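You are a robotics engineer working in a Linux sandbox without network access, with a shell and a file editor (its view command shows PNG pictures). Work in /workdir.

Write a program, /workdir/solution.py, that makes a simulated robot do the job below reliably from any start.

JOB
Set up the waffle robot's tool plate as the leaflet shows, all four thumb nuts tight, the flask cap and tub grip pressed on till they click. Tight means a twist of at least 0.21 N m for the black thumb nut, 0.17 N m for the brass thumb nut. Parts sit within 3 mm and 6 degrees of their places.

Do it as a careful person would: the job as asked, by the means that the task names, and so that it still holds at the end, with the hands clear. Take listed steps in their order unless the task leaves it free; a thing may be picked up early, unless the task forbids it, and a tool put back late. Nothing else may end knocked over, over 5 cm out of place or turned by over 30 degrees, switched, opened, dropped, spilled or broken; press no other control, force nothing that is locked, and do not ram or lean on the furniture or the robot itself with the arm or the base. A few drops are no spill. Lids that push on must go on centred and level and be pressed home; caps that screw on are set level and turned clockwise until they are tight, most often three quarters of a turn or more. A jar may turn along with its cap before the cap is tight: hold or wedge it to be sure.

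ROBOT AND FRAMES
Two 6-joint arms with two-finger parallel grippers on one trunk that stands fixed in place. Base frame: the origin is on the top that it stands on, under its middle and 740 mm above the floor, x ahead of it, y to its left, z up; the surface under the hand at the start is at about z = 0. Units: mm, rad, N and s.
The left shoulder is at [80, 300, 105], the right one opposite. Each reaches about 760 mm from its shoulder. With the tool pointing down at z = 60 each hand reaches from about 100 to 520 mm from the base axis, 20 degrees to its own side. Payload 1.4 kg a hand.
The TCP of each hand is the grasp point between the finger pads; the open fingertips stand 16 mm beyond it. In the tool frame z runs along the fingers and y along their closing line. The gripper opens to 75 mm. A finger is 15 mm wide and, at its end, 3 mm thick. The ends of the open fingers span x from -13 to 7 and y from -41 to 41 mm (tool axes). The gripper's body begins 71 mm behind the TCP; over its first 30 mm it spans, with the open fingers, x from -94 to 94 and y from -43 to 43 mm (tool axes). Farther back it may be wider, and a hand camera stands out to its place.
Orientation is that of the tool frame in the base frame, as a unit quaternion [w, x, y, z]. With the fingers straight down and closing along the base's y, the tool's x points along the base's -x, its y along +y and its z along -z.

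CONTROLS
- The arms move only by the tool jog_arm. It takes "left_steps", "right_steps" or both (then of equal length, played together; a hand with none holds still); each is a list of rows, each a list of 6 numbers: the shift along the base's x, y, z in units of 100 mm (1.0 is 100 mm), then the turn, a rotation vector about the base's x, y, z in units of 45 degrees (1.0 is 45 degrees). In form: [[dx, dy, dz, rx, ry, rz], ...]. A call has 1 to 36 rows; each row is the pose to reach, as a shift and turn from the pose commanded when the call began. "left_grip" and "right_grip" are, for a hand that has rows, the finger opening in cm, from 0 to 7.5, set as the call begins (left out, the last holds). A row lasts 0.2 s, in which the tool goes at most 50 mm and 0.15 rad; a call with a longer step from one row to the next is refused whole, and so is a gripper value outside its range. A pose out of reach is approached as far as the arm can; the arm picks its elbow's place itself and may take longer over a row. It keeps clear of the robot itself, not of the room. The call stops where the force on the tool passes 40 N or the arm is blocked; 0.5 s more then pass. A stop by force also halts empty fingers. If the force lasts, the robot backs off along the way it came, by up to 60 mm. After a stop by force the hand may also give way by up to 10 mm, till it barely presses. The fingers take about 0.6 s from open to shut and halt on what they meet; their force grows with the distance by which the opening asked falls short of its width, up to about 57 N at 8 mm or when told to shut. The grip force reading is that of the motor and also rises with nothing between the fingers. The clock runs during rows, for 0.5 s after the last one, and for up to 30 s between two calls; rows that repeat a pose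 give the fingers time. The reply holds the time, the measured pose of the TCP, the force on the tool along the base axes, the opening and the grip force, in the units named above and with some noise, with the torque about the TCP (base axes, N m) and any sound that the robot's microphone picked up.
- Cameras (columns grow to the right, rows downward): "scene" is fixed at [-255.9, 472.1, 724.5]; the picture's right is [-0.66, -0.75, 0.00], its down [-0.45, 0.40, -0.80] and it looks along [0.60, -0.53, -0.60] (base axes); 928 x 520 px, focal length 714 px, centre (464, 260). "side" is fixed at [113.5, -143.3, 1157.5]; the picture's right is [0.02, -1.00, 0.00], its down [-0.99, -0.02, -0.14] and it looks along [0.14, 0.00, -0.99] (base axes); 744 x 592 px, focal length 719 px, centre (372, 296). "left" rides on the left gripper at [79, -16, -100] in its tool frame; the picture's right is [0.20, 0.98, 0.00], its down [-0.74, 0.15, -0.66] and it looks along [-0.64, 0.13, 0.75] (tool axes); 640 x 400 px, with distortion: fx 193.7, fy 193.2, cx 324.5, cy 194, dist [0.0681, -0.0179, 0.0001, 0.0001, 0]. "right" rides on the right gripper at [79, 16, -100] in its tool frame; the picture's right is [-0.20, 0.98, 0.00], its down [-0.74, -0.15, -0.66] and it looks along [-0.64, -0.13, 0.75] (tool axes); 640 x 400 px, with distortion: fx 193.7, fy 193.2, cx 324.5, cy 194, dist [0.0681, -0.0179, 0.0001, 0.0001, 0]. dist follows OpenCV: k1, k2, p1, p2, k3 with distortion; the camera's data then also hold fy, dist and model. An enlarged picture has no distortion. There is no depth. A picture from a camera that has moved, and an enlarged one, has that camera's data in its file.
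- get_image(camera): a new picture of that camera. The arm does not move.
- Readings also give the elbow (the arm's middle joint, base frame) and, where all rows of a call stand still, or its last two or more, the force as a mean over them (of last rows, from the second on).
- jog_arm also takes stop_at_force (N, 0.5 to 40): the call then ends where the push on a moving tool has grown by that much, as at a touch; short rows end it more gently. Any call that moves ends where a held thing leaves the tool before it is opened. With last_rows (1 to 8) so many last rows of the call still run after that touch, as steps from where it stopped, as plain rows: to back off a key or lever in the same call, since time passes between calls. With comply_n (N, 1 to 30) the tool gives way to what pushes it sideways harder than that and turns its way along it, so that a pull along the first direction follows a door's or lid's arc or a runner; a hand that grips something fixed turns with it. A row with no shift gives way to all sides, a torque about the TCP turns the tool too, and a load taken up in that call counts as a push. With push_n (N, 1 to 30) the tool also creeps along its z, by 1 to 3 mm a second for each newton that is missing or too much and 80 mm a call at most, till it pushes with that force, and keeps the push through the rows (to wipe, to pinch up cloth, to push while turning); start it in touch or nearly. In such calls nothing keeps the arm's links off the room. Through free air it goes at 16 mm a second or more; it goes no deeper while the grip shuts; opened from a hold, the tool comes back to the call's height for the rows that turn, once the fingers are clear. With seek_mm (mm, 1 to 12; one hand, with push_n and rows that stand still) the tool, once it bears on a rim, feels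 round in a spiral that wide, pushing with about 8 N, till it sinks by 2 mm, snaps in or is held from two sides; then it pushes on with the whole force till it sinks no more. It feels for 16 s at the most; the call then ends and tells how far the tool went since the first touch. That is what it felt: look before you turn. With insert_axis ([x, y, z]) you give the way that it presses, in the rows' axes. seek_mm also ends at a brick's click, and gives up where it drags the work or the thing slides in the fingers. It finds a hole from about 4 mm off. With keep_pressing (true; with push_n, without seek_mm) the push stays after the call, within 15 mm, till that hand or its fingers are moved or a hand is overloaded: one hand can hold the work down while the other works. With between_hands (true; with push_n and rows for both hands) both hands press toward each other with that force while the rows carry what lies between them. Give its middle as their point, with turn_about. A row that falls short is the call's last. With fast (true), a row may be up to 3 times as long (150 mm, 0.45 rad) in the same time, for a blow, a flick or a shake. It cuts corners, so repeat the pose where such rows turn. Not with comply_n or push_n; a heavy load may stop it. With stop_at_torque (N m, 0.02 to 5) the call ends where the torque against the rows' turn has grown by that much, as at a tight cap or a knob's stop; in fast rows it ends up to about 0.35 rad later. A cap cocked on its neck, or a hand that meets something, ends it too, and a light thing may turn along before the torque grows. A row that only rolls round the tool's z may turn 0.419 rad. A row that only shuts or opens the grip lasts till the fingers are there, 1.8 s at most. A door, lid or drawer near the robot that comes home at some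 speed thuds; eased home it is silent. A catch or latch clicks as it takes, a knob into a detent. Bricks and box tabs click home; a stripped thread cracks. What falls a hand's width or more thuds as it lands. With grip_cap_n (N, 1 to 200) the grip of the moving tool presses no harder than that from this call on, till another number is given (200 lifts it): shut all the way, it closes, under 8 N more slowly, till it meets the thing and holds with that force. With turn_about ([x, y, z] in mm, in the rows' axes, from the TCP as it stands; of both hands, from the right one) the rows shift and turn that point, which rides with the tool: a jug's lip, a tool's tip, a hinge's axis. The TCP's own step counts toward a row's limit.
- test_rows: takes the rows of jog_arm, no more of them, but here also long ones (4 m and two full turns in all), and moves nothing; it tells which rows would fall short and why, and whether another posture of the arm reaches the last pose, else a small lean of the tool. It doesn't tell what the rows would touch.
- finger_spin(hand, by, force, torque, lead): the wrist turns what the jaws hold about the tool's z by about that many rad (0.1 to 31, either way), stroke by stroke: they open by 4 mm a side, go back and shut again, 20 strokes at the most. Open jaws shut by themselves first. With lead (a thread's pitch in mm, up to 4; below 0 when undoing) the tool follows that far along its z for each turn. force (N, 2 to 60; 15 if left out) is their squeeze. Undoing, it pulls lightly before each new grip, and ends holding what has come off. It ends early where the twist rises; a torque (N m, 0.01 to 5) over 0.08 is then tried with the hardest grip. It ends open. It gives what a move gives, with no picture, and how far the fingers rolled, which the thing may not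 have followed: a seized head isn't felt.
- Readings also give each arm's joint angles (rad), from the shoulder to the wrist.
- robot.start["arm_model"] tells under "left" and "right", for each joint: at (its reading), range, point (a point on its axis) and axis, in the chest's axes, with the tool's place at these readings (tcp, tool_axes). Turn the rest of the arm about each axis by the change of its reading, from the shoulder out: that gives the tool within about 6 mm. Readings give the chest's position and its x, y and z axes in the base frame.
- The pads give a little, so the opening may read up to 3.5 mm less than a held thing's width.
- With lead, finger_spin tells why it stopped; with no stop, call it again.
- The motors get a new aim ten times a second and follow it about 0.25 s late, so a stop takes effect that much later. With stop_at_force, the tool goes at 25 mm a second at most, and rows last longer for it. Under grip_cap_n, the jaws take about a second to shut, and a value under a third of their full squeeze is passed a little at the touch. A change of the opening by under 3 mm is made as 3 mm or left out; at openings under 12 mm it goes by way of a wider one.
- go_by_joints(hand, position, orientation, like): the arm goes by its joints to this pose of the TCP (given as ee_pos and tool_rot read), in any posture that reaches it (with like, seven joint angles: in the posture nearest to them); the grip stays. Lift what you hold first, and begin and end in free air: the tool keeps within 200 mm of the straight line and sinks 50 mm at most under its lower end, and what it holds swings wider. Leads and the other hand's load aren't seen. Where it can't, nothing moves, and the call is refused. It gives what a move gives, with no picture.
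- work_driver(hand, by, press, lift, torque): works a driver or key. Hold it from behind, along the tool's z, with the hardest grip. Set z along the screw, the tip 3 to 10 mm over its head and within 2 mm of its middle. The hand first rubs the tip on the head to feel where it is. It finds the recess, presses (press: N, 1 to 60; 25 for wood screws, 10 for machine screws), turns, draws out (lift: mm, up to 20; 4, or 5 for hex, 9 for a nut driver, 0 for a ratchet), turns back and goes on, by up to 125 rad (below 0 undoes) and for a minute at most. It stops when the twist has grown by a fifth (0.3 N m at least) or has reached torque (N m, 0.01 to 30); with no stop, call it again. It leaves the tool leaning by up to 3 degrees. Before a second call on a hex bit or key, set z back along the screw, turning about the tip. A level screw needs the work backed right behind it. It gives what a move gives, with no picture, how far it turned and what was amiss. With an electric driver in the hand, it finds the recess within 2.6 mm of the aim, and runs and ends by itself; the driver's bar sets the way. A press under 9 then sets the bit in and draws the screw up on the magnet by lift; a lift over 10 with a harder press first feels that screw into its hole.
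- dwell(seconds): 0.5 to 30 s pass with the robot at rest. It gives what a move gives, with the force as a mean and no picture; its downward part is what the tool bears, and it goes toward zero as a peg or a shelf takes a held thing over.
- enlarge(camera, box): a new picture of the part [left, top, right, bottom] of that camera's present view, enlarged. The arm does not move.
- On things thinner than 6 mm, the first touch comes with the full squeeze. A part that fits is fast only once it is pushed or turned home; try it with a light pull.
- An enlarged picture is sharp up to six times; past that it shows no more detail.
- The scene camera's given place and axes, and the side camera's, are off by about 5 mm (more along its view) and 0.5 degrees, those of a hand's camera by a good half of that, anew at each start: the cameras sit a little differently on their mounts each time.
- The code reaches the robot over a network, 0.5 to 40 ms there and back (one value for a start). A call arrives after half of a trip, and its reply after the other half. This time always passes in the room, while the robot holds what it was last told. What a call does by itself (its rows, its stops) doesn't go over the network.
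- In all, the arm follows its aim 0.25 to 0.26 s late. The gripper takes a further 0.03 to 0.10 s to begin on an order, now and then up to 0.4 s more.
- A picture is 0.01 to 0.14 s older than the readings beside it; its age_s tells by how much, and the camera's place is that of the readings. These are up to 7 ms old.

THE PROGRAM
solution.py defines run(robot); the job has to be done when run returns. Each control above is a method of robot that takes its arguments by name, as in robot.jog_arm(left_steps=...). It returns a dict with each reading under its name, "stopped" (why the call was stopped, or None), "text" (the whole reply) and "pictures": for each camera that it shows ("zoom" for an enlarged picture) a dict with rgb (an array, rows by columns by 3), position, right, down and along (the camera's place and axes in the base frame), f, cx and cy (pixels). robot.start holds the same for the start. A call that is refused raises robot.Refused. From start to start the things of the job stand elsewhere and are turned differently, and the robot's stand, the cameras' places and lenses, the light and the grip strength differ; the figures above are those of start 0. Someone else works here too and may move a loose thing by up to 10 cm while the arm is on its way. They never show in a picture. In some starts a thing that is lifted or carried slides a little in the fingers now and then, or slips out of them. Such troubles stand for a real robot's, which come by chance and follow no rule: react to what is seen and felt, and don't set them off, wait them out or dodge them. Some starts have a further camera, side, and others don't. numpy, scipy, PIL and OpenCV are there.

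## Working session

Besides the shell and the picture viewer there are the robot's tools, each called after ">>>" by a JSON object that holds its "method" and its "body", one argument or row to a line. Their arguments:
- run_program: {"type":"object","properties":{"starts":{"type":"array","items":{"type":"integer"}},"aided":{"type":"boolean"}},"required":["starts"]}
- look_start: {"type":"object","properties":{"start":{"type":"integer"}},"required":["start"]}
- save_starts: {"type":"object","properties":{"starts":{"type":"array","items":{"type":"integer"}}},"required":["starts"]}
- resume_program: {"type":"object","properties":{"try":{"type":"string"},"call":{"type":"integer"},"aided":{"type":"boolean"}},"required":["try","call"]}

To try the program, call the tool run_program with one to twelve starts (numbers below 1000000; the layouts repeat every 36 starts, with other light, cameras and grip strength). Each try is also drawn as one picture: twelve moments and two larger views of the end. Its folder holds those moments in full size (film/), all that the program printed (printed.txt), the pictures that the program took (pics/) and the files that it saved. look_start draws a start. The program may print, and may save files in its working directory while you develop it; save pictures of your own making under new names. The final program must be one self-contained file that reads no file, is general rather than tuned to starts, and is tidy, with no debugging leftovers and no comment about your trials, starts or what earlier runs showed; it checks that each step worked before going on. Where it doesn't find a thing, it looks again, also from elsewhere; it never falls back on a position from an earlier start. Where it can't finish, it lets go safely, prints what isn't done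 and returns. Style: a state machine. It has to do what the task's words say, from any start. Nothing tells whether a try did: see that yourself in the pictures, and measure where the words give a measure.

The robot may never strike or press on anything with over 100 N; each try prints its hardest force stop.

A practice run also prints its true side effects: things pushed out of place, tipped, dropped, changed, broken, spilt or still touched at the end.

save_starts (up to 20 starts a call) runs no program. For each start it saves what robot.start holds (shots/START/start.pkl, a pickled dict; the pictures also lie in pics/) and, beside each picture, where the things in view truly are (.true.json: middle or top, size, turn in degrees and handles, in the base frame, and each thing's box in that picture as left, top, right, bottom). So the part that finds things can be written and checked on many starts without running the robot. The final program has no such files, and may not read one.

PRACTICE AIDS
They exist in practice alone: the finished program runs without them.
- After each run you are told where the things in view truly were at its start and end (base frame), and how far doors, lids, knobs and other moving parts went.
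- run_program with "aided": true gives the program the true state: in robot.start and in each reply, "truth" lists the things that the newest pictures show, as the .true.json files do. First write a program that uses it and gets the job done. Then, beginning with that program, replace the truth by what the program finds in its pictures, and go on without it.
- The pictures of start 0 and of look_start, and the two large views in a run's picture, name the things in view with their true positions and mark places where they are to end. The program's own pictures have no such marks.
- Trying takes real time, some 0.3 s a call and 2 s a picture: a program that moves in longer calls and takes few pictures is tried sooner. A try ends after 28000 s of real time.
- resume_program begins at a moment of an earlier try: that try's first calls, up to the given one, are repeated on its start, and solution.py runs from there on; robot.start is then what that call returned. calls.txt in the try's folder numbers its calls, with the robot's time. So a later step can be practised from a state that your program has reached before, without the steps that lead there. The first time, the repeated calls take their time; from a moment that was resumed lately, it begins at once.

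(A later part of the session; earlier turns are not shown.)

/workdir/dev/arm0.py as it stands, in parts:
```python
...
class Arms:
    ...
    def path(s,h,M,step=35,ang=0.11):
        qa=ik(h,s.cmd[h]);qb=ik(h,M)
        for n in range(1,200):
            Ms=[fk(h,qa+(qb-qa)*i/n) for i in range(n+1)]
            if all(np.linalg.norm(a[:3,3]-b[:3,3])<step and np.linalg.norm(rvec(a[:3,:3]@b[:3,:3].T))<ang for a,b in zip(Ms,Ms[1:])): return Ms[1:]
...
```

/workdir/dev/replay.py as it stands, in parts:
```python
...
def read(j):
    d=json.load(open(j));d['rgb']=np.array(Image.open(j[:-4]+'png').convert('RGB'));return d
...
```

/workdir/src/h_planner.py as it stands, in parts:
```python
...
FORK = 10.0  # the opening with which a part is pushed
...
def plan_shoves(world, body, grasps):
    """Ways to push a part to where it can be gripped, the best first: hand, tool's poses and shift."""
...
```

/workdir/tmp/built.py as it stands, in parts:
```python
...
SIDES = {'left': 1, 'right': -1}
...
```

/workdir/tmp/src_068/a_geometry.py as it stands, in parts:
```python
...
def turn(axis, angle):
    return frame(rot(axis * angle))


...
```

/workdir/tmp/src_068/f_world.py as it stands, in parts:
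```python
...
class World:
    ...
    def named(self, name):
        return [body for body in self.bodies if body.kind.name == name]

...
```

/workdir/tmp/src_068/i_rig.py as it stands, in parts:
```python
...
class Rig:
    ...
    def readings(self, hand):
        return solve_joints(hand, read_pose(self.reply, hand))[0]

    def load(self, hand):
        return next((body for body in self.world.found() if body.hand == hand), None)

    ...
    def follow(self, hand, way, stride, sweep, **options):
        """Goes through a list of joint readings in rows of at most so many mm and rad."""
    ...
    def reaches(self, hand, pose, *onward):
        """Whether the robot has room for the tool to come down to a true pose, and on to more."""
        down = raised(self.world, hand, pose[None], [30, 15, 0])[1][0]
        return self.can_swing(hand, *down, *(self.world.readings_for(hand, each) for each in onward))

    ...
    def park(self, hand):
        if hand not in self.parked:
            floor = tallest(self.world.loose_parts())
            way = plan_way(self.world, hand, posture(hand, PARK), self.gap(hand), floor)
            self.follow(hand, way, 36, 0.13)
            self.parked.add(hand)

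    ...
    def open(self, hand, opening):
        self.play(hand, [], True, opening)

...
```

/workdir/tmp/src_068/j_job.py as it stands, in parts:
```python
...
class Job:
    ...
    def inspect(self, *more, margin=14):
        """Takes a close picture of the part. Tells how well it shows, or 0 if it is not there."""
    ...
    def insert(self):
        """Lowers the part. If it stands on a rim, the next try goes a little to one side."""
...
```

```bash
cd /workdir; cat dev/cfg.json; diff tmp/src_068/h_planner.py src/h_planner.py; cat tmp/sh3.py; grep -n "def shove" -A75 src/j_job.py
```

```text
{"keep":0,"pics":0,"nosurvey":1,"script":"/workdir/tmp/sh3.py"}
226c226,227
< FORKS = grid(range(-30, 31, 10), range(-40, 41, 10), (0, 180)) * DEG  # the tool's lean, cant and roll
---
> FORKS = grid(range(-30, 31, 10), (*range(-40, -25, 3), *range(-20, 21, 10), *range(28, 41, 3)),
>              (0, 180)) * DEG  # the tool's lean, cant and roll
230c231,234
<     """Tool poses from which the fingers, a little open, push a part along a bearing."""
---
>     """Tool poses from which the fingers, a little open, push a part along a bearing.
> 
>     A tool that is canted away from something also keeps its tips a little to that side.
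>     """
233,234c237,238
<     tools = np.array([shift(*middle) @ turn(Z, bearing) @ turn(Y, lean) @ turn(X, cant) @ turn(Z, roll)
<                       @ FINGERS_DOWN @ shift(z=-8) for lean, cant, roll in FORKS])
---
>     tools = np.array([shift(*middle) @ turn(Z, bearing) @ shift(y=-5 * cant) @ turn(Y, lean) @ turn(X, cant)
>                       @ turn(Z, roll) @ FINGERS_DOWN @ shift(z=-8) for lean, cant, roll in FORKS])
sys.path.insert(0,'/workdir/dev')
u=U(open('/workdir/runs/068_start271/s0539_choose.pkl','rb'));u.robot=R
K=u.load()[0]; w=K.world; rig=J.rig; old=J.world
J.world=rig.world=w
for h in SIDES: w.follow(h,rig.readings(h))
keep=[(b,b.local) for b in w.found()]
for h in SIDES: rig.park(h)
b=w.named('brass')[0]; base=b.local.copy()
for dx in (0,-4):
    b.local=shift(dx)@base
    S=plan_shoves(w,b,J.grasps[b.kind]); log('RES dx',dx,'candidates',len(S))
    tested=set(); n=0
    for i,(hand,poses,way) in enumerate(S):
        a=np.degrees(np.arctan2(way[1],way[0])); T=turn(Z,-a*DEG)@poses[0]
        key=(round(a),tuple(T[:3,2].round(2)),round(T[0,0]))
        if key in tested: continue
        tested.add(key)
        ok=rig.reaches(hand,*poses); n+=1
        if ok: log('RES ok',i,'b%d'%a,f(T[:3,2],2),'x%+d'%round(T[0,0]),'len',round(norm(poses[-1][:3,3]-poses[0][:3,3])),'way',round(norm(way)),f(poses[-1][:3,3],0),rig.reaches(hand,poses[0]))
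    log('RES tested',n)
271:    def shove(self):
272-        """Pushes a part that cannot be gripped where it lies to a better place."""
273-        rig, body, planned = self.rig, self.body, self.body.local
274-        for self.hand, poses, way in plan_shoves(self.world, body, self.grasps[body.kind])[:200]:
275-            if rig.reaches(self.hand, *poses) and rig.reaches(self.hand, poses[0]):
276-                break
277-        else:
278-            self.tries += 2
279-            return self.lose_sight()
280-        rig.travel(self.hand, poses[0], 40, tallest(self.world.loose_parts()))
281-        rig.open(self.hand, FORK)
282-        self.inspect(margin=40)
283-        poses = shift(*(body.local - planned)[:2, 3]) @ poses
284-        rig.descend(self.hand, poses[0], 0)
285-        rig.trace(self.hand, poses, 5, touching=True)
286-        rig.trace(self.hand, poses[::-1], touching=True)
287-        rig.rise(self.hand, 40, touching=True)
288-        body.local = shift(*way) @ body.local
289-        return self.lose_sight()
290-
291-    def approach(self):
292-        """Comes down on the part in stages, looking each time whether it still lies as planned."""
293-        rig, hand, body, planned = self.rig, self.hand, self.body, self.body.local
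294-        floor = tallest(self.world.loose_parts())
295-        top = apply(body.local, np.vstack(body.kind.shape.solids))[:, 2].max()
296-        low = np.clip(top + 25 - self.grasp_pose()[2, 3], 30, 60)
297-        high = max(floor + 32 - self.grasp_pose()[2, 3], low)
298-        rig.travel(hand, self.grasp_pose(high), high, floor)
299-        rig.open(hand, self.move.opening)
300-        self.world.loosen(body, spread(0.3, 0, 0, 0.5))
301-        supports = []
302-        for height, margin in ((high, 60), (low, 14), (10, 14))[int(high < low + 25):]:
303-            if height < high:
304-                rig.descend(hand, self.grasp_pose(height), height)
305-            supports.append(self.inspect(margin=margin))
306-            if not supports[-1]:
307-                return self.lose_sight()
308-            if (body.kind.reversible or body.hunted) and height < high:
309-                body.local = right_way_round(self.world, self.view, body)
310-            distance, angle = body.kind.mismatch(body.local, planned)
311-            if distance > 6 or angle > 6 * DEG:
312-                return self.choose
313-        if body.hunted or max(supports) >= body.kind.plain:
314-            return self.grasp
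315-        rig.rise(hand, 28)
316-        return self.lose_sight()
317-
318-    def grasp(self):
319-        rig, hand, body, move = self.rig, self.hand, self.body, self.move
320-        rig.settle(hand, shift(z=4) @ self.grasp_pose(4), 0.8)
321-        rig.glide(hand, self.grasp_pose(), touching=True)
322-        rig.shut(hand, body.kind.squeeze)
323-        if not move.width - 4.5 < rig.gap(hand) < move.width + 2 + 30 * norm(move.skew):
324-            rig.open(hand, move.opening)
325-            rig.rise(hand, 28, touching=True)
326-            return self.lose_sight()
327-        tool = self.world.tool(hand)
328-        self.refuges = [tool] if move.final else [move.target @ move.grasp, tool]
329-        pose, centre = body.local, (body.local @ move.centre)[:3]
330-        closing = (pose @ move.grasp)[:3, 1]
331-        squeezed = np.r_[tool[:3, 1] * ((tool[:3, 3] - centre) @ tool[:3, 1]), np.cross(closing, tool[:3, 1])]
332-        doubt = np.r_[0.4, 0.3, 0.3, np.array([0.6, 1, 0.6]) * DEG + norm(move.skew) / 2]
333-        self.world.take(body, hand, about(centre, squeezed) @ pose, doubt)
334-        body.width, self.probes = move.width, 0
335-        rig.rise(hand, 8)
336-        self.inspect()
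337-        if move.final or self.can_place() and rig.reaches(hand, self.placing_pose(0)):
338-            return self.carry
339-        return self.put_back
340-
341-    def carry(self):
342-        travel = self.step.travel if self.move.final else 0
343-        self.rig.travel(self.hand, self.placing_pose(travel + 5), 8)
344-        self.world.loosen(self.body, spread(0.15, 0.15, 0.3, 0.3))
345-        if not self.inspect(self.target()):
346-            self.world.loosen(self.body, np.r_[4, 0.5, 4, 2 * DEG, 12 * DEG, 2 * DEG])
```

```bash
cd /workdir; cp tmp/src_068/h_planner.py src/h_planner.py; grep -n "def reaches" -A22 src/i_rig.py; grep -n "def open" -A22 src/i_rig.py; grep -n "def park" -A18 src/i_rig.py;  grep -n "def travel" -A50 src/i_rig.py; sed -n 150,272p src/j_job.py; sed -n 220,275p src/h_planner.py
```

```text
216:    def reaches(self, hand, pose, *onward):
217-        """Whether the robot has room for the tool to come down to a true pose, and on to more."""
218-        down = raised(self.world, hand, pose[None], [30, 15, 0])[1][0]
219-        return self.can_swing(hand, *down, *(self.world.readings_for(hand, each) for each in onward))
220-
221-    def look_out(self, point, used=()):
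222-        """Takes a hand to a good view of a point. Tells which hand."""
223-        for hand, joints in plan_lookouts(self.world, point, used)[:30]:
224-            if self.can_swing(hand, joints):
225-                self.swing(hand, joints)
226-                return hand
227-        raise Blocked
228-
229-    def swing(self, hand, joints, floor=0.0):
230-        """Takes an arm over everything to new joint readings, with the other arm out of the way."""
231-        self.make_room(hand)
232-        way = plan_way(self.world, hand, joints, self.gap(hand), floor)
233-        self.follow(hand, way, *((22, 0.11) if self.load(hand) else (32, 0.13)))
234-
235-    def travel(self, hand, pose, above, floor=0.0):
236-        """Swings to a place straight over a true pose."""
237-        self.goal = pose
238-        self.swing(hand, raised(self.world, hand, pose[None], [above])[1][0, 0], floor)
258:    def open(self, hand, opening):
259-        self.play(hand, [], True, opening)
260-
261-    def shut(self, hand, force):
262-        self.play(hand, [], True, 0, grip_cap_n=force)
263-
264-    def look(self, camera, points, focal=0.0):
265-        """A view of some points: one enlarged picture, or several for at least this focal length."""
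266-        lens, world = self.lenses[camera], self.world
267-        size = np.array(lens['rgb'].shape[1::-1])
268-        pose = world.tool(camera) @ world.mount(camera) if camera in SIDES else picture_pose(lens)
269-        local = apply(inv(pose), points)
270-        rays = local[local[:, 2] > 25, :2] / local[local[:, 2] > 25, 2:]
271-        rays = rays[(abs(distorted(lens, rays) - size / 2) < size / 2).all(1)]
272-        if not len(rays):
273-            return None
274-        low, high = rays.min(0), rays.max(0)
275-        span = size / (focal or min(6 * lens['f'], *(size / (high - low + 1e-3))))
276-        counts = np.ceil((high - low) / span * 1.03 if focal else np.ones(2)).astype(int)
277-        whole = self.robot.get_image(camera=camera)['pictures'][camera] if counts.max() > 1 else None
278-        tiles = []
279-        for place in grid(*[np.linspace(0, 1, count) if count > 1 else [0.5] for count in counts]):
280-            start = low + (high - low - span) * place
246:    def park(self, hand):
247-        if hand not in self.parked:
248-            floor = tallest(self.world.loose_parts())
249-            way = plan_way(self.world, hand, posture(hand, PARK), self.gap(hand), floor)
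250-            self.follow(hand, way, 36, 0.13)
251-            self.parked.add(hand)
252-
253-    def jog(self, hand, height, **options):
254-        """Moves the tool up or down as the robot itself would, with no care for the joints' sag."""
255-        rows = np.linspace(np.zeros(6), np.r_[height * Z, 0, 0, 0] / ROW_UNITS, 20)
256-        self.note(self.robot.jog_arm(**{hand + '_steps': rows.tolist()}, **options))
257-
258-    def open(self, hand, opening):
259-        self.play(hand, [], True, opening)
260-
261-    def shut(self, hand, force):
262-        self.play(hand, [], True, 0, grip_cap_n=force)
263-
264-    def look(self, camera, points, focal=0.0):
235:    def travel(self, hand, pose, above, floor=0.0):
236-        """Swings to a place straight over a true pose."""
237-        self.goal = pose
238-        self.swing(hand, raised(self.world, hand, pose[None], [above])[1][0, 0], floor)
239-
240-    def descend(self, hand, pose, above, **options):
241-        """Comes straight down to a place over a true pose."""
242-        start = max((self.world.tool(hand) - pose)[2, 3], above)
243-        heights = np.linspace(start, above, int((start - above) / 10) + 2)[1:]
244-        self.trace(hand, raised(self.world, hand, pose[None], heights)[0][0], 14, **options)
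245-
246-    def park(self, hand):
247-        if hand not in self.parked:
248-            floor = tallest(self.world.loose_parts())
249-            way = plan_way(self.world, hand, posture(hand, PARK), self.gap(hand), floor)
250-            self.follow(hand, way, 36, 0.13)
251-            self.parked.add(hand)
252-
253-    def jog(self, hand, height, **options):
254-        """Moves the tool up or down as the robot itself would, with no care for the joints' sag."""
255-        rows = np.linspace(np.zeros(6), np.r_[height * Z, 0, 0, 0] / ROW_UNITS, 20)
256-        self.note(self.robot.jog_arm(**{hand + '_steps': rows.tolist()}, **options))
257-
258-    def open(self, hand, opening):
259-        self.play(hand, [], True, opening)
260-
261-    def shut(self, hand, force):
262-        self.play(hand, [], True, 0, grip_cap_n=force)
263-
264-    def look(self, camera, points, focal=0.0):
265-        """A view of some points: one enlarged picture, or several for at least this focal length."""
266-        lens, world = self.lenses[camera], self.world
267-        size = np.array(lens['rgb'].shape[1::-1])
268-        pose = world.tool(camera) @ world.mount(camera) if camera in SIDES else picture_pose(lens)
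269-        local = apply(inv(pose), points)
270-        rays = local[local[:, 2] > 25, :2] / local[local[:, 2] > 25, 2:]
271-        rays = rays[(abs(distorted(lens, rays) - size / 2) < size / 2).all(1)]
272-        if not len(rays):
273-            return None
274-        low, high = rays.min(0), rays.max(0)
275-        span = size / (focal or min(6 * lens['f'], *(size / (high - low + 1e-3))))
276-        counts = np.ceil((high - low) / span * 1.03 if focal else np.ones(2)).astype(int)
277-        whole = self.robot.get_image(camera=camera)['pictures'][camera] if counts.max() > 1 else None
278-        tiles = []
279-        for place in grid(*[np.linspace(0, 1, count) if count > 1 else [0.5] for count in counts]):
280-            start = low + (high - low - span) * place
281-            if ((rays >= start) & (rays <= start + span)).all(1).any():
282-                pixels = np.clip(distorted(lens, start + span * grid((0, 1), (0, 1))), 0, size)
283-                box = [*pixels.min(0).tolist(), *pixels.max(0).tolist()]
284-                tiles.append(self.robot.enlarge(camera=camera, box=box)['pictures']['zoom'])
285-        return self._view(camera, stitch(whole, tiles) if whole else tiles[0])

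    def view_from(self, camera, points=TABLE_POINTS):
        """A sharp view of as many of the points as a camera sees well."""
        if camera not in SIDES:
            return self.rig.look(camera, points, 1.25 * norm(self.rig.lenses[camera]['position'] - 330 * X))
        local = apply(inv(self.world.tool(camera) @ self.world.mount(camera)), points)
        return self.rig.look(camera, points[(norm(local) < 570) & (local[:, 1] < 0.4 * local[:, 2])], 500)

    def look_round(self, camera, bar):
        """Looks for all missing parts. From the second survey on, they may lie any way."""
        view = self.view_from(camera)
        if view:
            scan(self.world, view, bar)
            for body in self.world.missing():
                if self.surveys > 1 and not body.kind.fixed and (body.lead is None or body.clue):
                    guess = Hunt(self.world, body).add(view, self.places)
                    if guess and guess.support > body.kind.plain and guess.evidence > body.clue:
                        body.lead, body.clue = guess.pose, guess.evidence

    def hunt_for(self, body):
        """Looks from several sides round the place from which a part has gone."""
        likely = [body.lead]
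        if self.steps and body.kind.name == self.step.part and self.base.local is not None:
            likely.append(shift(z=self.step.bearing) @ self.goal())
        hunt = Hunt(self.world, body, likely)
        point = middle = apply(body.lead, body.kind.shape.middle)
        for _ in range(7):
            hand = self.rig.look_out(point, [view.eye for view in hunt.views])
            view = self.view_from(hand, TABLE_POINTS[norm((TABLE_POINTS - point)[:, :2]) < 230])
            if view:
                self.world.observe(view)
                guess = hunt.add(view, PLACES[norm((PLACES - middle)[:, :2]) < 230])
                if guess and guess.certain:
                    hunt.enter(view, guess.pose)
                    break
                point = apply(guess.pose, body.kind.shape.middle) if guess else middle
        if body.clue and body.local is None:
            self.places = self.places[norm((self.places - middle)[:, :2]) > 60]
        body.lead, body.clue = None, 0.0

    def inspect(self, *more, margin=14):
        """Takes a close picture of the part. Tells how well it shows, or 0 if it is not there."""
        body = self.body
        points = [corners_of(body.kind.shape, pose, margin) for pose in (self.world.pose(body), *more)]
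        self.view = self.rig.look(self.hand, np.vstack(points))
        support = self.world.observe(self.view).get(body, 0.0) if self.view else 0.0
        body.sure |= support >= body.kind.support
        return support * (support >= body.kind.support)

    def let_go(self):
        """Opens the fingers a little and lifts them off the part."""
        self.rig.open(self.hand, release_opening(self.move.width))
        self.rig.rise(self.hand, 28, touching=True)

    def lose_sight(self):
        self.world.forget(self.body)
        return self.search

    # -- the states

    def survey(self):
        rig, world = self.rig, self.world
        self.surveys += 1
        for hand in SIDES:
            rig.park(hand)
        for camera in rig.fixed_cameras:
            self.look_round(camera, 1.4)
        for lookouts, bar in ((LOOKOUTS, 1.4), (MORE_LOOKOUTS, 1.3)):
            for hand in SIDES:
                for count, lookout in enumerate(lookouts):
                    if world.missing() or self.surveys == 1 and lookouts is LOOKOUTS and count < 3:
                        rig.swing(hand, posture(hand, lookout))
                        self.look_round(hand, bar)
        return self.choose

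    def search(self):
        for body in self.world.missing():
            if body.lead is not None:
                self.hunt_for(body)
        return self.choose

    def choose(self):
        """Plans the next move of the leaflet's first step that is not done, or is done no longer."""
        world = self.world
        for body in world.found():
            if body.misses >= 2 + body.fitted and not body.kind.fixed and not body.pinned:
                world.forget(body)
        if any(body.lead is not None for body in world.missing()):
            return self.search
        for step, body in list(self.done.items()):
            body.fitted = self.near_seat(body, step)
            body.pinned = body.fitted and any(step.part in other.pins for other in self.done)
            if not body.fitted:
                del self.done[step]
        if not self.steps:
            return self.finish if self.audited else self.audit
        bodies = [body for body in world.named(self.step.part) if body.local is not None and not body.fitted]
        if not bodies or self.base.local is None:
            return self.survey if self.surveys < 4 else self.finish
        self.tries += 1
        if self.tries > MOST_TRIES or self.mishaps >= MOST_MISHAPS:
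            return self.finish
        bodies.sort(key=lambda body: norm((body.local - self.goal())[:2, 3]) * (body is not self.body))
        for self.body in [body for body in bodies if self.near_seat(body, self.step)] or bodies:
            if self.step.lead and self.placed(self.step.bearing):
                return self.reach_nut
            if self.placed() and self.body.clicked == self.step.clicks and not self.body.doubted:
                return self.check
            if self.plan(plan_move, self.step, self.goal()):
                return self.approach
        return self.clear_way if self.body.hunted else self.lose_sight()

    def clear_way(self):
        """Sets aside a loose part that is in the way."""
        body = self.body
        for self.body in in_the_way(self.world, body, self.grasps[body.kind], self.step, self.goal()):
            if self.plan(plan_aside):
                return self.approach
        self.body = body
        return self.shove

    def shove(self):
        """Pushes a part that cannot be gripped where it lies to a better place."""
        if plan_move(world, body, grasps, step, goal, near[:count]):
            return near[:count][::-1]
    return []


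FORK = 10.0  # the opening with which a part is pushed
FORKS = grid(range(-30, 31, 10), range(-40, 41, 10), (0, 180)) * DEG  # the tool's lean, cant and roll


def forks_behind(body, terrain, bearing):
    """Tool poses from which the fingers, a little open, push a part along a bearing."""
    kind, tips, ahead = body.kind, fingers_at(FORK), rot(Z * bearing) @ X
    middle = apply(body.local, Z * np.mean(kind.core[2:]))
    tools = np.array([shift(*middle) @ turn(Z, bearing) @ turn(Y, lean) @ turn(X, cant) @ turn(Z, roll)
                      @ FINGERS_DOWN @ shift(z=-8) for lean, cant, roll in FORKS])
    tools[:, 2, 3] += lowest(kind.shape, body.local) + 3 - terrain.under(terrain.bare, tools, tips)[0].min(1)
    for _ in range(int(kind.shape.radius + 10)):
        tools[terrain.gap(terrain.narrow, shift(*3 * ahead) @ tools, tips) < 1.2, :3, 3] -= 2 * ahead
    return tools


def plan_shoves(world, body, grasps):
    """Ways to push a part to where it can be gripped, the best first: hand, tool's poses and shift."""
    kind, openings, shoves = body.kind, np.full(len(FORKS), FORK), []
    everything, others = terrain_of(world), terrain_of(world, but=[body])

    def free_at(tools, terrain):
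        spares = [world.solve(hand, np.array([tools, shift(z=15) @ tools]))[1].min(0) for hand in SIDES]
        return terrain.admits(tools, openings) & (np.array(spares) > 2 * DEG)

    for bearing in np.arange(0, 360, 15) * DEG:
        tools, ahead = forks_behind(body, everything, bearing), rot(Z * bearing) @ X
        behind = np.logical_and.accumulate([free_at(shift(*-back * ahead) @ tools, everything)
                                            for back in range(0, 181, 15)])[::3]
        for length in range(10, 101, 10):
            there = shift(*(length - 6) * ahead) @ body.local
            behind &= free_at(shift(*length * ahead) @ tools, others)
            if not behind.any() or abs(others.gap(others.bare, there, outline_points(kind.shape))) > 2:
                break
            if length in (40, 70, 100):
                cost = length / 40 + grasps.rate(world, others, there @ kind.symmetries, 15,
                                                 approach_opening(grasps.widths)).min()
                for back, hand, fork in np.argwhere(behind & np.isfinite(cost)):
                    poses = [shift(*s * ahead) @ tools[fork] for s in np.linspace(-45 * back, length, 12)]
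                    shoves.append((cost - back / 10 + 4 * norm(FORKS[fork, :2]) ** 2,
                                   list(SIDES)[hand], np.array(poses), length * ahead))
    return [shove[1:] for shove in sorted(shoves, key=lambda shove: shove[0])]


def plan_stroke(world, body, seat):
    """The hand, and the tool's poses on a nut, for the longest clockwise stroke on it."""
    pinch = body.kind.pinches[0]
    grasp = shift(z=pinch.centre[2] - pinch.depth + FINGER_PROFILE[0, 0] + 0.5) @ FINGERS_DOWN
    grasps = np.array([turn(Z, -angle * DEG) @ grasp for angle in range(0, 720, 5)])
    tools = shift(*seat) @ grasps
    free = terrain_of(world, but=[body]).admits(tools, np.full(len(tools), pinch.width + 12))
```

```bash
cd /workdir; cat > tmp/sh6.py <<'E'
sys.path.insert(0,'/workdir/dev')
u=U(open('/workdir/runs/068_start271/s0539_choose.pkl','rb'));u.robot=R
K=u.load()[0]; w=K.world; rig=J.rig; old=J.world
J.world=rig.world=w
for h in SIDES: w.follow(h,rig.readings(h))
for h in SIDES: rig.park(h)
b=w.named('brass')[0]; base=b.local.copy()
S=plan_shoves(w,b,J.grasps[b.kind]); log('RES candidates',len(S))
for gap in (65,38,FORK):
    rig.open('left',gap)
    tested=set(); n=0; good=[]
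    for i,(hand,poses,way) in enumerate(S):
        a=np.degrees(np.arctan2(way[1],way[0])); T=turn(Z,-a*DEG)@poses[0]
        key=(round(a),tuple(T[:3,2].round(2)),round(T[0,0]))
        if key in tested or n>=70: continue
        tested.add(key)
        ok=rig.reaches(hand,*poses); n+=1
        if ok: good.append((i,round(a),rig.reaches(hand,poses[0])))
    log('RES gap',gap,rig.gap('left'),'tested',n,good)
E
echo '{"keep":0,"pics":0,"nosurvey":1,"script":"/workdir/tmp/sh6.py"}' > dev/cfg.json; grep -n "def can_swing" -B2 -A22 src/i_rig.py; grep -n "def plan(" -A22 src/j_job.py
```

```text
206-                self.park(other)
207-
208:    def can_swing(self, hand, joints, *onward):
209-        """Asks the robot whether it has room for the way to new joint readings, and on to more."""
210-        self.make_room(hand)
211-        way = plan_way(self.world, hand, joints, OPEN, tallest(self.world.loose_parts()))
212-        way = [*way[np.linspace(0, len(way) - 1, 34 - len(onward)).astype(int)], *onward]
213-        rows = rows_from(self.servos[hand].command, [tool_pose(hand, each) for each in way])
214-        return 'would meet' not in self.robot.test_rows(**{hand + '_steps': rows})['text']
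215-
216-    def reaches(self, hand, pose, *onward):
217-        """Whether the robot has room for the tool to come down to a true pose, and on to more."""
218-        down = raised(self.world, hand, pose[None], [30, 15, 0])[1][0]
219-        return self.can_swing(hand, *down, *(self.world.readings_for(hand, each) for each in onward))
220-
221-    def look_out(self, point, used=()):
222-        """Takes a hand to a good view of a point. Tells which hand."""
223-        for hand, joints in plan_lookouts(self.world, point, used)[:30]:
224-            if self.can_swing(hand, joints):
225-                self.swing(hand, joints)
226-                return hand
227-        raise Blocked
228-
229-    def swing(self, hand, joints, floor=0.0):
230-        """Takes an arm over everything to new joint readings, with the other arm out of the way."""
111:    def plan(self, planner, *terms):
112-        """Finds a move for the part whose two ends the robot says it can reach."""
113-        world, body = self.world, self.body
114-        for _ in range(30):
115-            self.move = planner(world, body, self.grasps[body.kind], *terms)
116-            if not self.move:
117-                break
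118-            self.hand, body.local = self.move.hand, body.local @ self.move.twin
119-            ends = self.grasp_pose(), self.target() @ self.move.grasp
120-            barred = [(self.hand, pose) for pose in ends if not self.rig.reaches(self.hand, pose)]
121-            if not barred:
122-                return True
123-            world.shunned += barred
124-        return False
125-
126-    def on_nut(self):
127-        """The tool's poses in a stroke on the nut."""
128-        return shift(*self.goal()[:2, 3], self.body.local[2, 3]) @ self.stroke
129-
130-    def see_nut(self):
131-        """Looks how far down the nut is. The part that bears the stud is too hidden to be followed."""
132-        self.world.loosen(self.body, spread(0.05, 0.4, 0.05, 0))
133-        self.world.jostle(self.goal()[:3, 3], self.base)
```

>>> {"method": "run_program", "body": {
  "starts": [271]
}}

```text
start 271: the program ran to its end; ended at 43 s after 188 calls; force stops 0; side effects: none; picture: runs/070_start271/film.png
truly, at the start (base frame, mm): fork dock middle [259.0, 473.0, 6.0], turned 70.0 degrees; flask holder middle [478.0, 517.0, 18.0], turned -157.0 degrees; tub cradle middle [190.0, 43.0, 8.0], turned 79.0 degrees; fork body middle [372.0, 638.0, 23.0], turned 64.0 degrees; fork skewer middle [240.0, 681.0, 6.0], turned -76.0 degrees; fork skewer middle [385.0, 742.0, 6.0], turned -61.0 degrees; fork clamp middle [49.0, 495.0, 8.0], turned -143.0 degrees; small flask middle [619.0, -69.0, 46.0], turned 131.0 degrees; small batter tub middle [320.0, -178.0, 23.0], turned -36.0 degrees; corded pull block middle [441.0, 37.0, 16.0], turned 4.0 degrees; oil brush middle [430.0, 137.0, 36.0], turned 137.0 degrees; black thumb nut middle [430.0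, 403.0, 8.0], turned 168.0 degrees; black thumb nut middle [521.0, 158.0, 8.0], turned 172.0 degrees; black thumb nut middle [502.0, 323.0, 8.0], turned -106.0 degrees; brass thumb nut middle [137.0, 319.0, 8.0], turned -2.0 degrees; flask cap middle [492.0, 243.0, 9.0], turned -94.0 degrees
truly, at the end (base frame, mm): fork dock middle [259.0, 473.0, 6.0], turned 70.0 degrees; flask holder middle [478.0, 517.0, 18.0], turned -157.0 degrees; tub cradle middle [190.0, 43.0, 8.0], turned 79.0 degrees; fork body middle [372.0, 638.0, 23.0], turned 64.0 degrees; fork skewer middle [240.0, 681.0, 6.0], turned -76.0 degrees; fork skewer middle [385.0, 742.0, 6.0], turned -61.0 degrees; fork clamp middle [49.0, 495.0, 8.0], turned -143.0 degrees; small flask middle [619.0, -69.0, 46.0], turned 131.0 degrees; small batter tub middle [320.0, -178.0, 23.0], turned -36.0 degrees; corded pull block middle [441.0, 37.0, 16.0], turned 4.0 degrees; oil brush middle [430.0, 137.0, 36.0], turned 137.0 degrees; black thumb nut middle [430.0, 403.0, 8.0], turned 168.0 degrees; black thumb nut middle [521.0, 158.0, 8.0], turned 172.0 degrees; black thumb nut middle [502.0, 323.0, 8.0], turned -106.0 degrees; brass thumb nut middle [137.0, 319.0, 8.0], turned -2.0 degrees; flask cap middle [492.0, 243.0, 9.0], turned -94.0 degrees
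real 104 cpu 29 MB 193
```

```bash
cd /workdir; grep RES runs/070_start271/log.txt | cut -c1-900; grep test_rows runs/070_start271/log.txt | head -5 | cut -c1-600
```

```text
[2|9s] RES candidates 194
[52|46s] RES gap 65 65.0 tested 48 [(164, -60, False)]
[111|76s] RES gap 38 38.0 tested 48 [(8, 90, True), (9, 90, True), (11, 90, True), (16, 90, True), (28, 90, True), (96, -90, True), (100, -90, True), (101, -90, True), (164, -60, False), (186, -90, True)]
[188|103s] RES gap 10.0 10.0 tested 48 [(0, 75, True), (3, 75, True), (4, 75, False), (8, 90, True), (9, 90, True), (11, 90, True), (16, 90, True), (19, 75, True), (28, 90, True), (45, 105, True), (48, -75, True), (51, 105, True), (59, 75, True), (62, -75, True), (63, -75, True), (64, -75, True), (75, 75, True), (77, 105, True), (78, 105, True), (91, -75, True), (96, -90, True), (100, -90, True), (101, -90, True), (103, 105, True), (107, -90, True), (143, -75, True), (164, -60, False), (186, -90, True)]
[4|13s]     test_rows left hand would fall short: row 18, 19, 20, 21, 22, 23, 24, 25, 26, 27, 28, 29, 30, 31, 32, 33, 34 (row 18: the arm would meet the robot's body; short by 7.0 mm and 0.017 rad; no clear posture reaches the last pose from here; it does with the tool turned by [0.087, 0.244, 0.0] rad about the base axes)
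[5|13s]     test_rows left hand would fall short: row 19, 20, 21, 22, 23, 24, 25, 26, 27, 28, 29, 30, 31, 32, 33, 34 (row 19: the arm would meet the robot's body; short by 37.0 mm and 0.157 rad; another posture of the arm reaches the last pose)
[6|14s]     test_rows left hand would fall short: row 19, 20, 21, 22, 23, 24, 25, 26, 27, 28, 29, 30, 31, 32, 33, 34 (row 19: the arm would meet the robot's body; short by 28.0 mm and 0.384 rad; no clear posture reaches the last pose from here; it does with the tool turned by [0.087, 0.244, 0.052] rad about the base axes)
[7|15s]     test_rows left hand would fall short: row 19, 20, 21, 22, 23, 24, 25, 26, 27, 28, 29, 30, 31, 32, 33, 34 (row 19: the arm would meet the robot's body; short by 24.0 mm and 0.175 rad; no clear posture reaches the last pose from here; it does with the tool turned by [0.087, 0.244, -0.052] rad about the base axes)
[8|16s]     test_rows left hand would fall short: row 32, 33, 34 (row 32: the arm would meet the robot's body; short by 16.0 mm and 0.0 rad; no clear posture reaches the last pose from here; it does with the tool turned by [0.017, 0.262, 0.0] rad about the base axes)
```

```bash
cd /workdir; python3 - <<'E'
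p='src/j_job.py'; s=open(p).read()
old="""        rig, body, planned = self.rig, self.body, self.body.local
        for self.hand, poses, way in plan_shoves("""
new="""        rig, body, planned = self.rig, self.body, self.body.local
        for hand in SIDES:
            rig.park(hand)
            rig.open(hand, FORK)
        for self.hand, poses, way in plan_shoves("""
assert s.count(old)==1; s=s.replace(old,new)
old="""        rig.open(self.hand, FORK)
        self.inspect(margin=40)
"""
assert s.count(old)==1; s=s.replace(old,"        self.inspect(margin=40)\n")
open(p,'w').write(s)
E
echo '{"keep":0}' > dev/cfg.json; python3 dev/build.py; sed -n 268,295p src/j_job.py; cat tmp/sm.sh; df -h /workdir | tail -1
```

```text
/workdir/tmp/built.py 3090 lines
        self.body = body
        return self.shove

    def shove(self):
        """Pushes a part that cannot be gripped where it lies to a better place."""
        rig, body, planned = self.rig, self.body, self.body.local
        for hand in SIDES:
            rig.park(hand)
            rig.open(hand, FORK)
        for self.hand, poses, way in plan_shoves(self.world, body, self.grasps[body.kind])[:200]:
            if rig.reaches(self.hand, *poses) and rig.reaches(self.hand, poses[0]):
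                break
        else:
            self.tries += 2
            return self.lose_sight()
        rig.travel(self.hand, poses[0], 40, tallest(self.world.loose_parts()))
        self.inspect(margin=40)
        poses = shift(*(body.local - planned)[:2, 3]) @ poses
        rig.descend(self.hand, poses[0], 0)
        rig.trace(self.hand, poses, 5, touching=True)
        rig.trace(self.hand, poses[::-1], touching=True)
        rig.rise(self.hand, 40, touching=True)
        body.local = shift(*way) @ body.local
        return self.lose_sight()

    def approach(self):
        """Comes down on the part in stages, looking each time whether it still lies as planned."""
        rig, hand, body, planned = self.rig, self.hand, self.body, self.body.local
#!/bin/bash
# short summary of a run
/workdir/tmp/lg.sh $1 ${2:-150} | grep -E "^[0-9]+ (APPROACH|SEARCH|SHOVE|CLEAR|LOSE|BACK|PUT|!!|hunt|SURVEY|AUDIT|FINISH|ABANDON|Traceback)" | sed 's/APPROACH //; s/ skew 0//; s/+14 / /; s/ tilt 0//; s/ -> final//; s/ [0-9]* poses//' | cut -c1-${2:-100}
/dev/vda        252G   41G   41G  51% /
```

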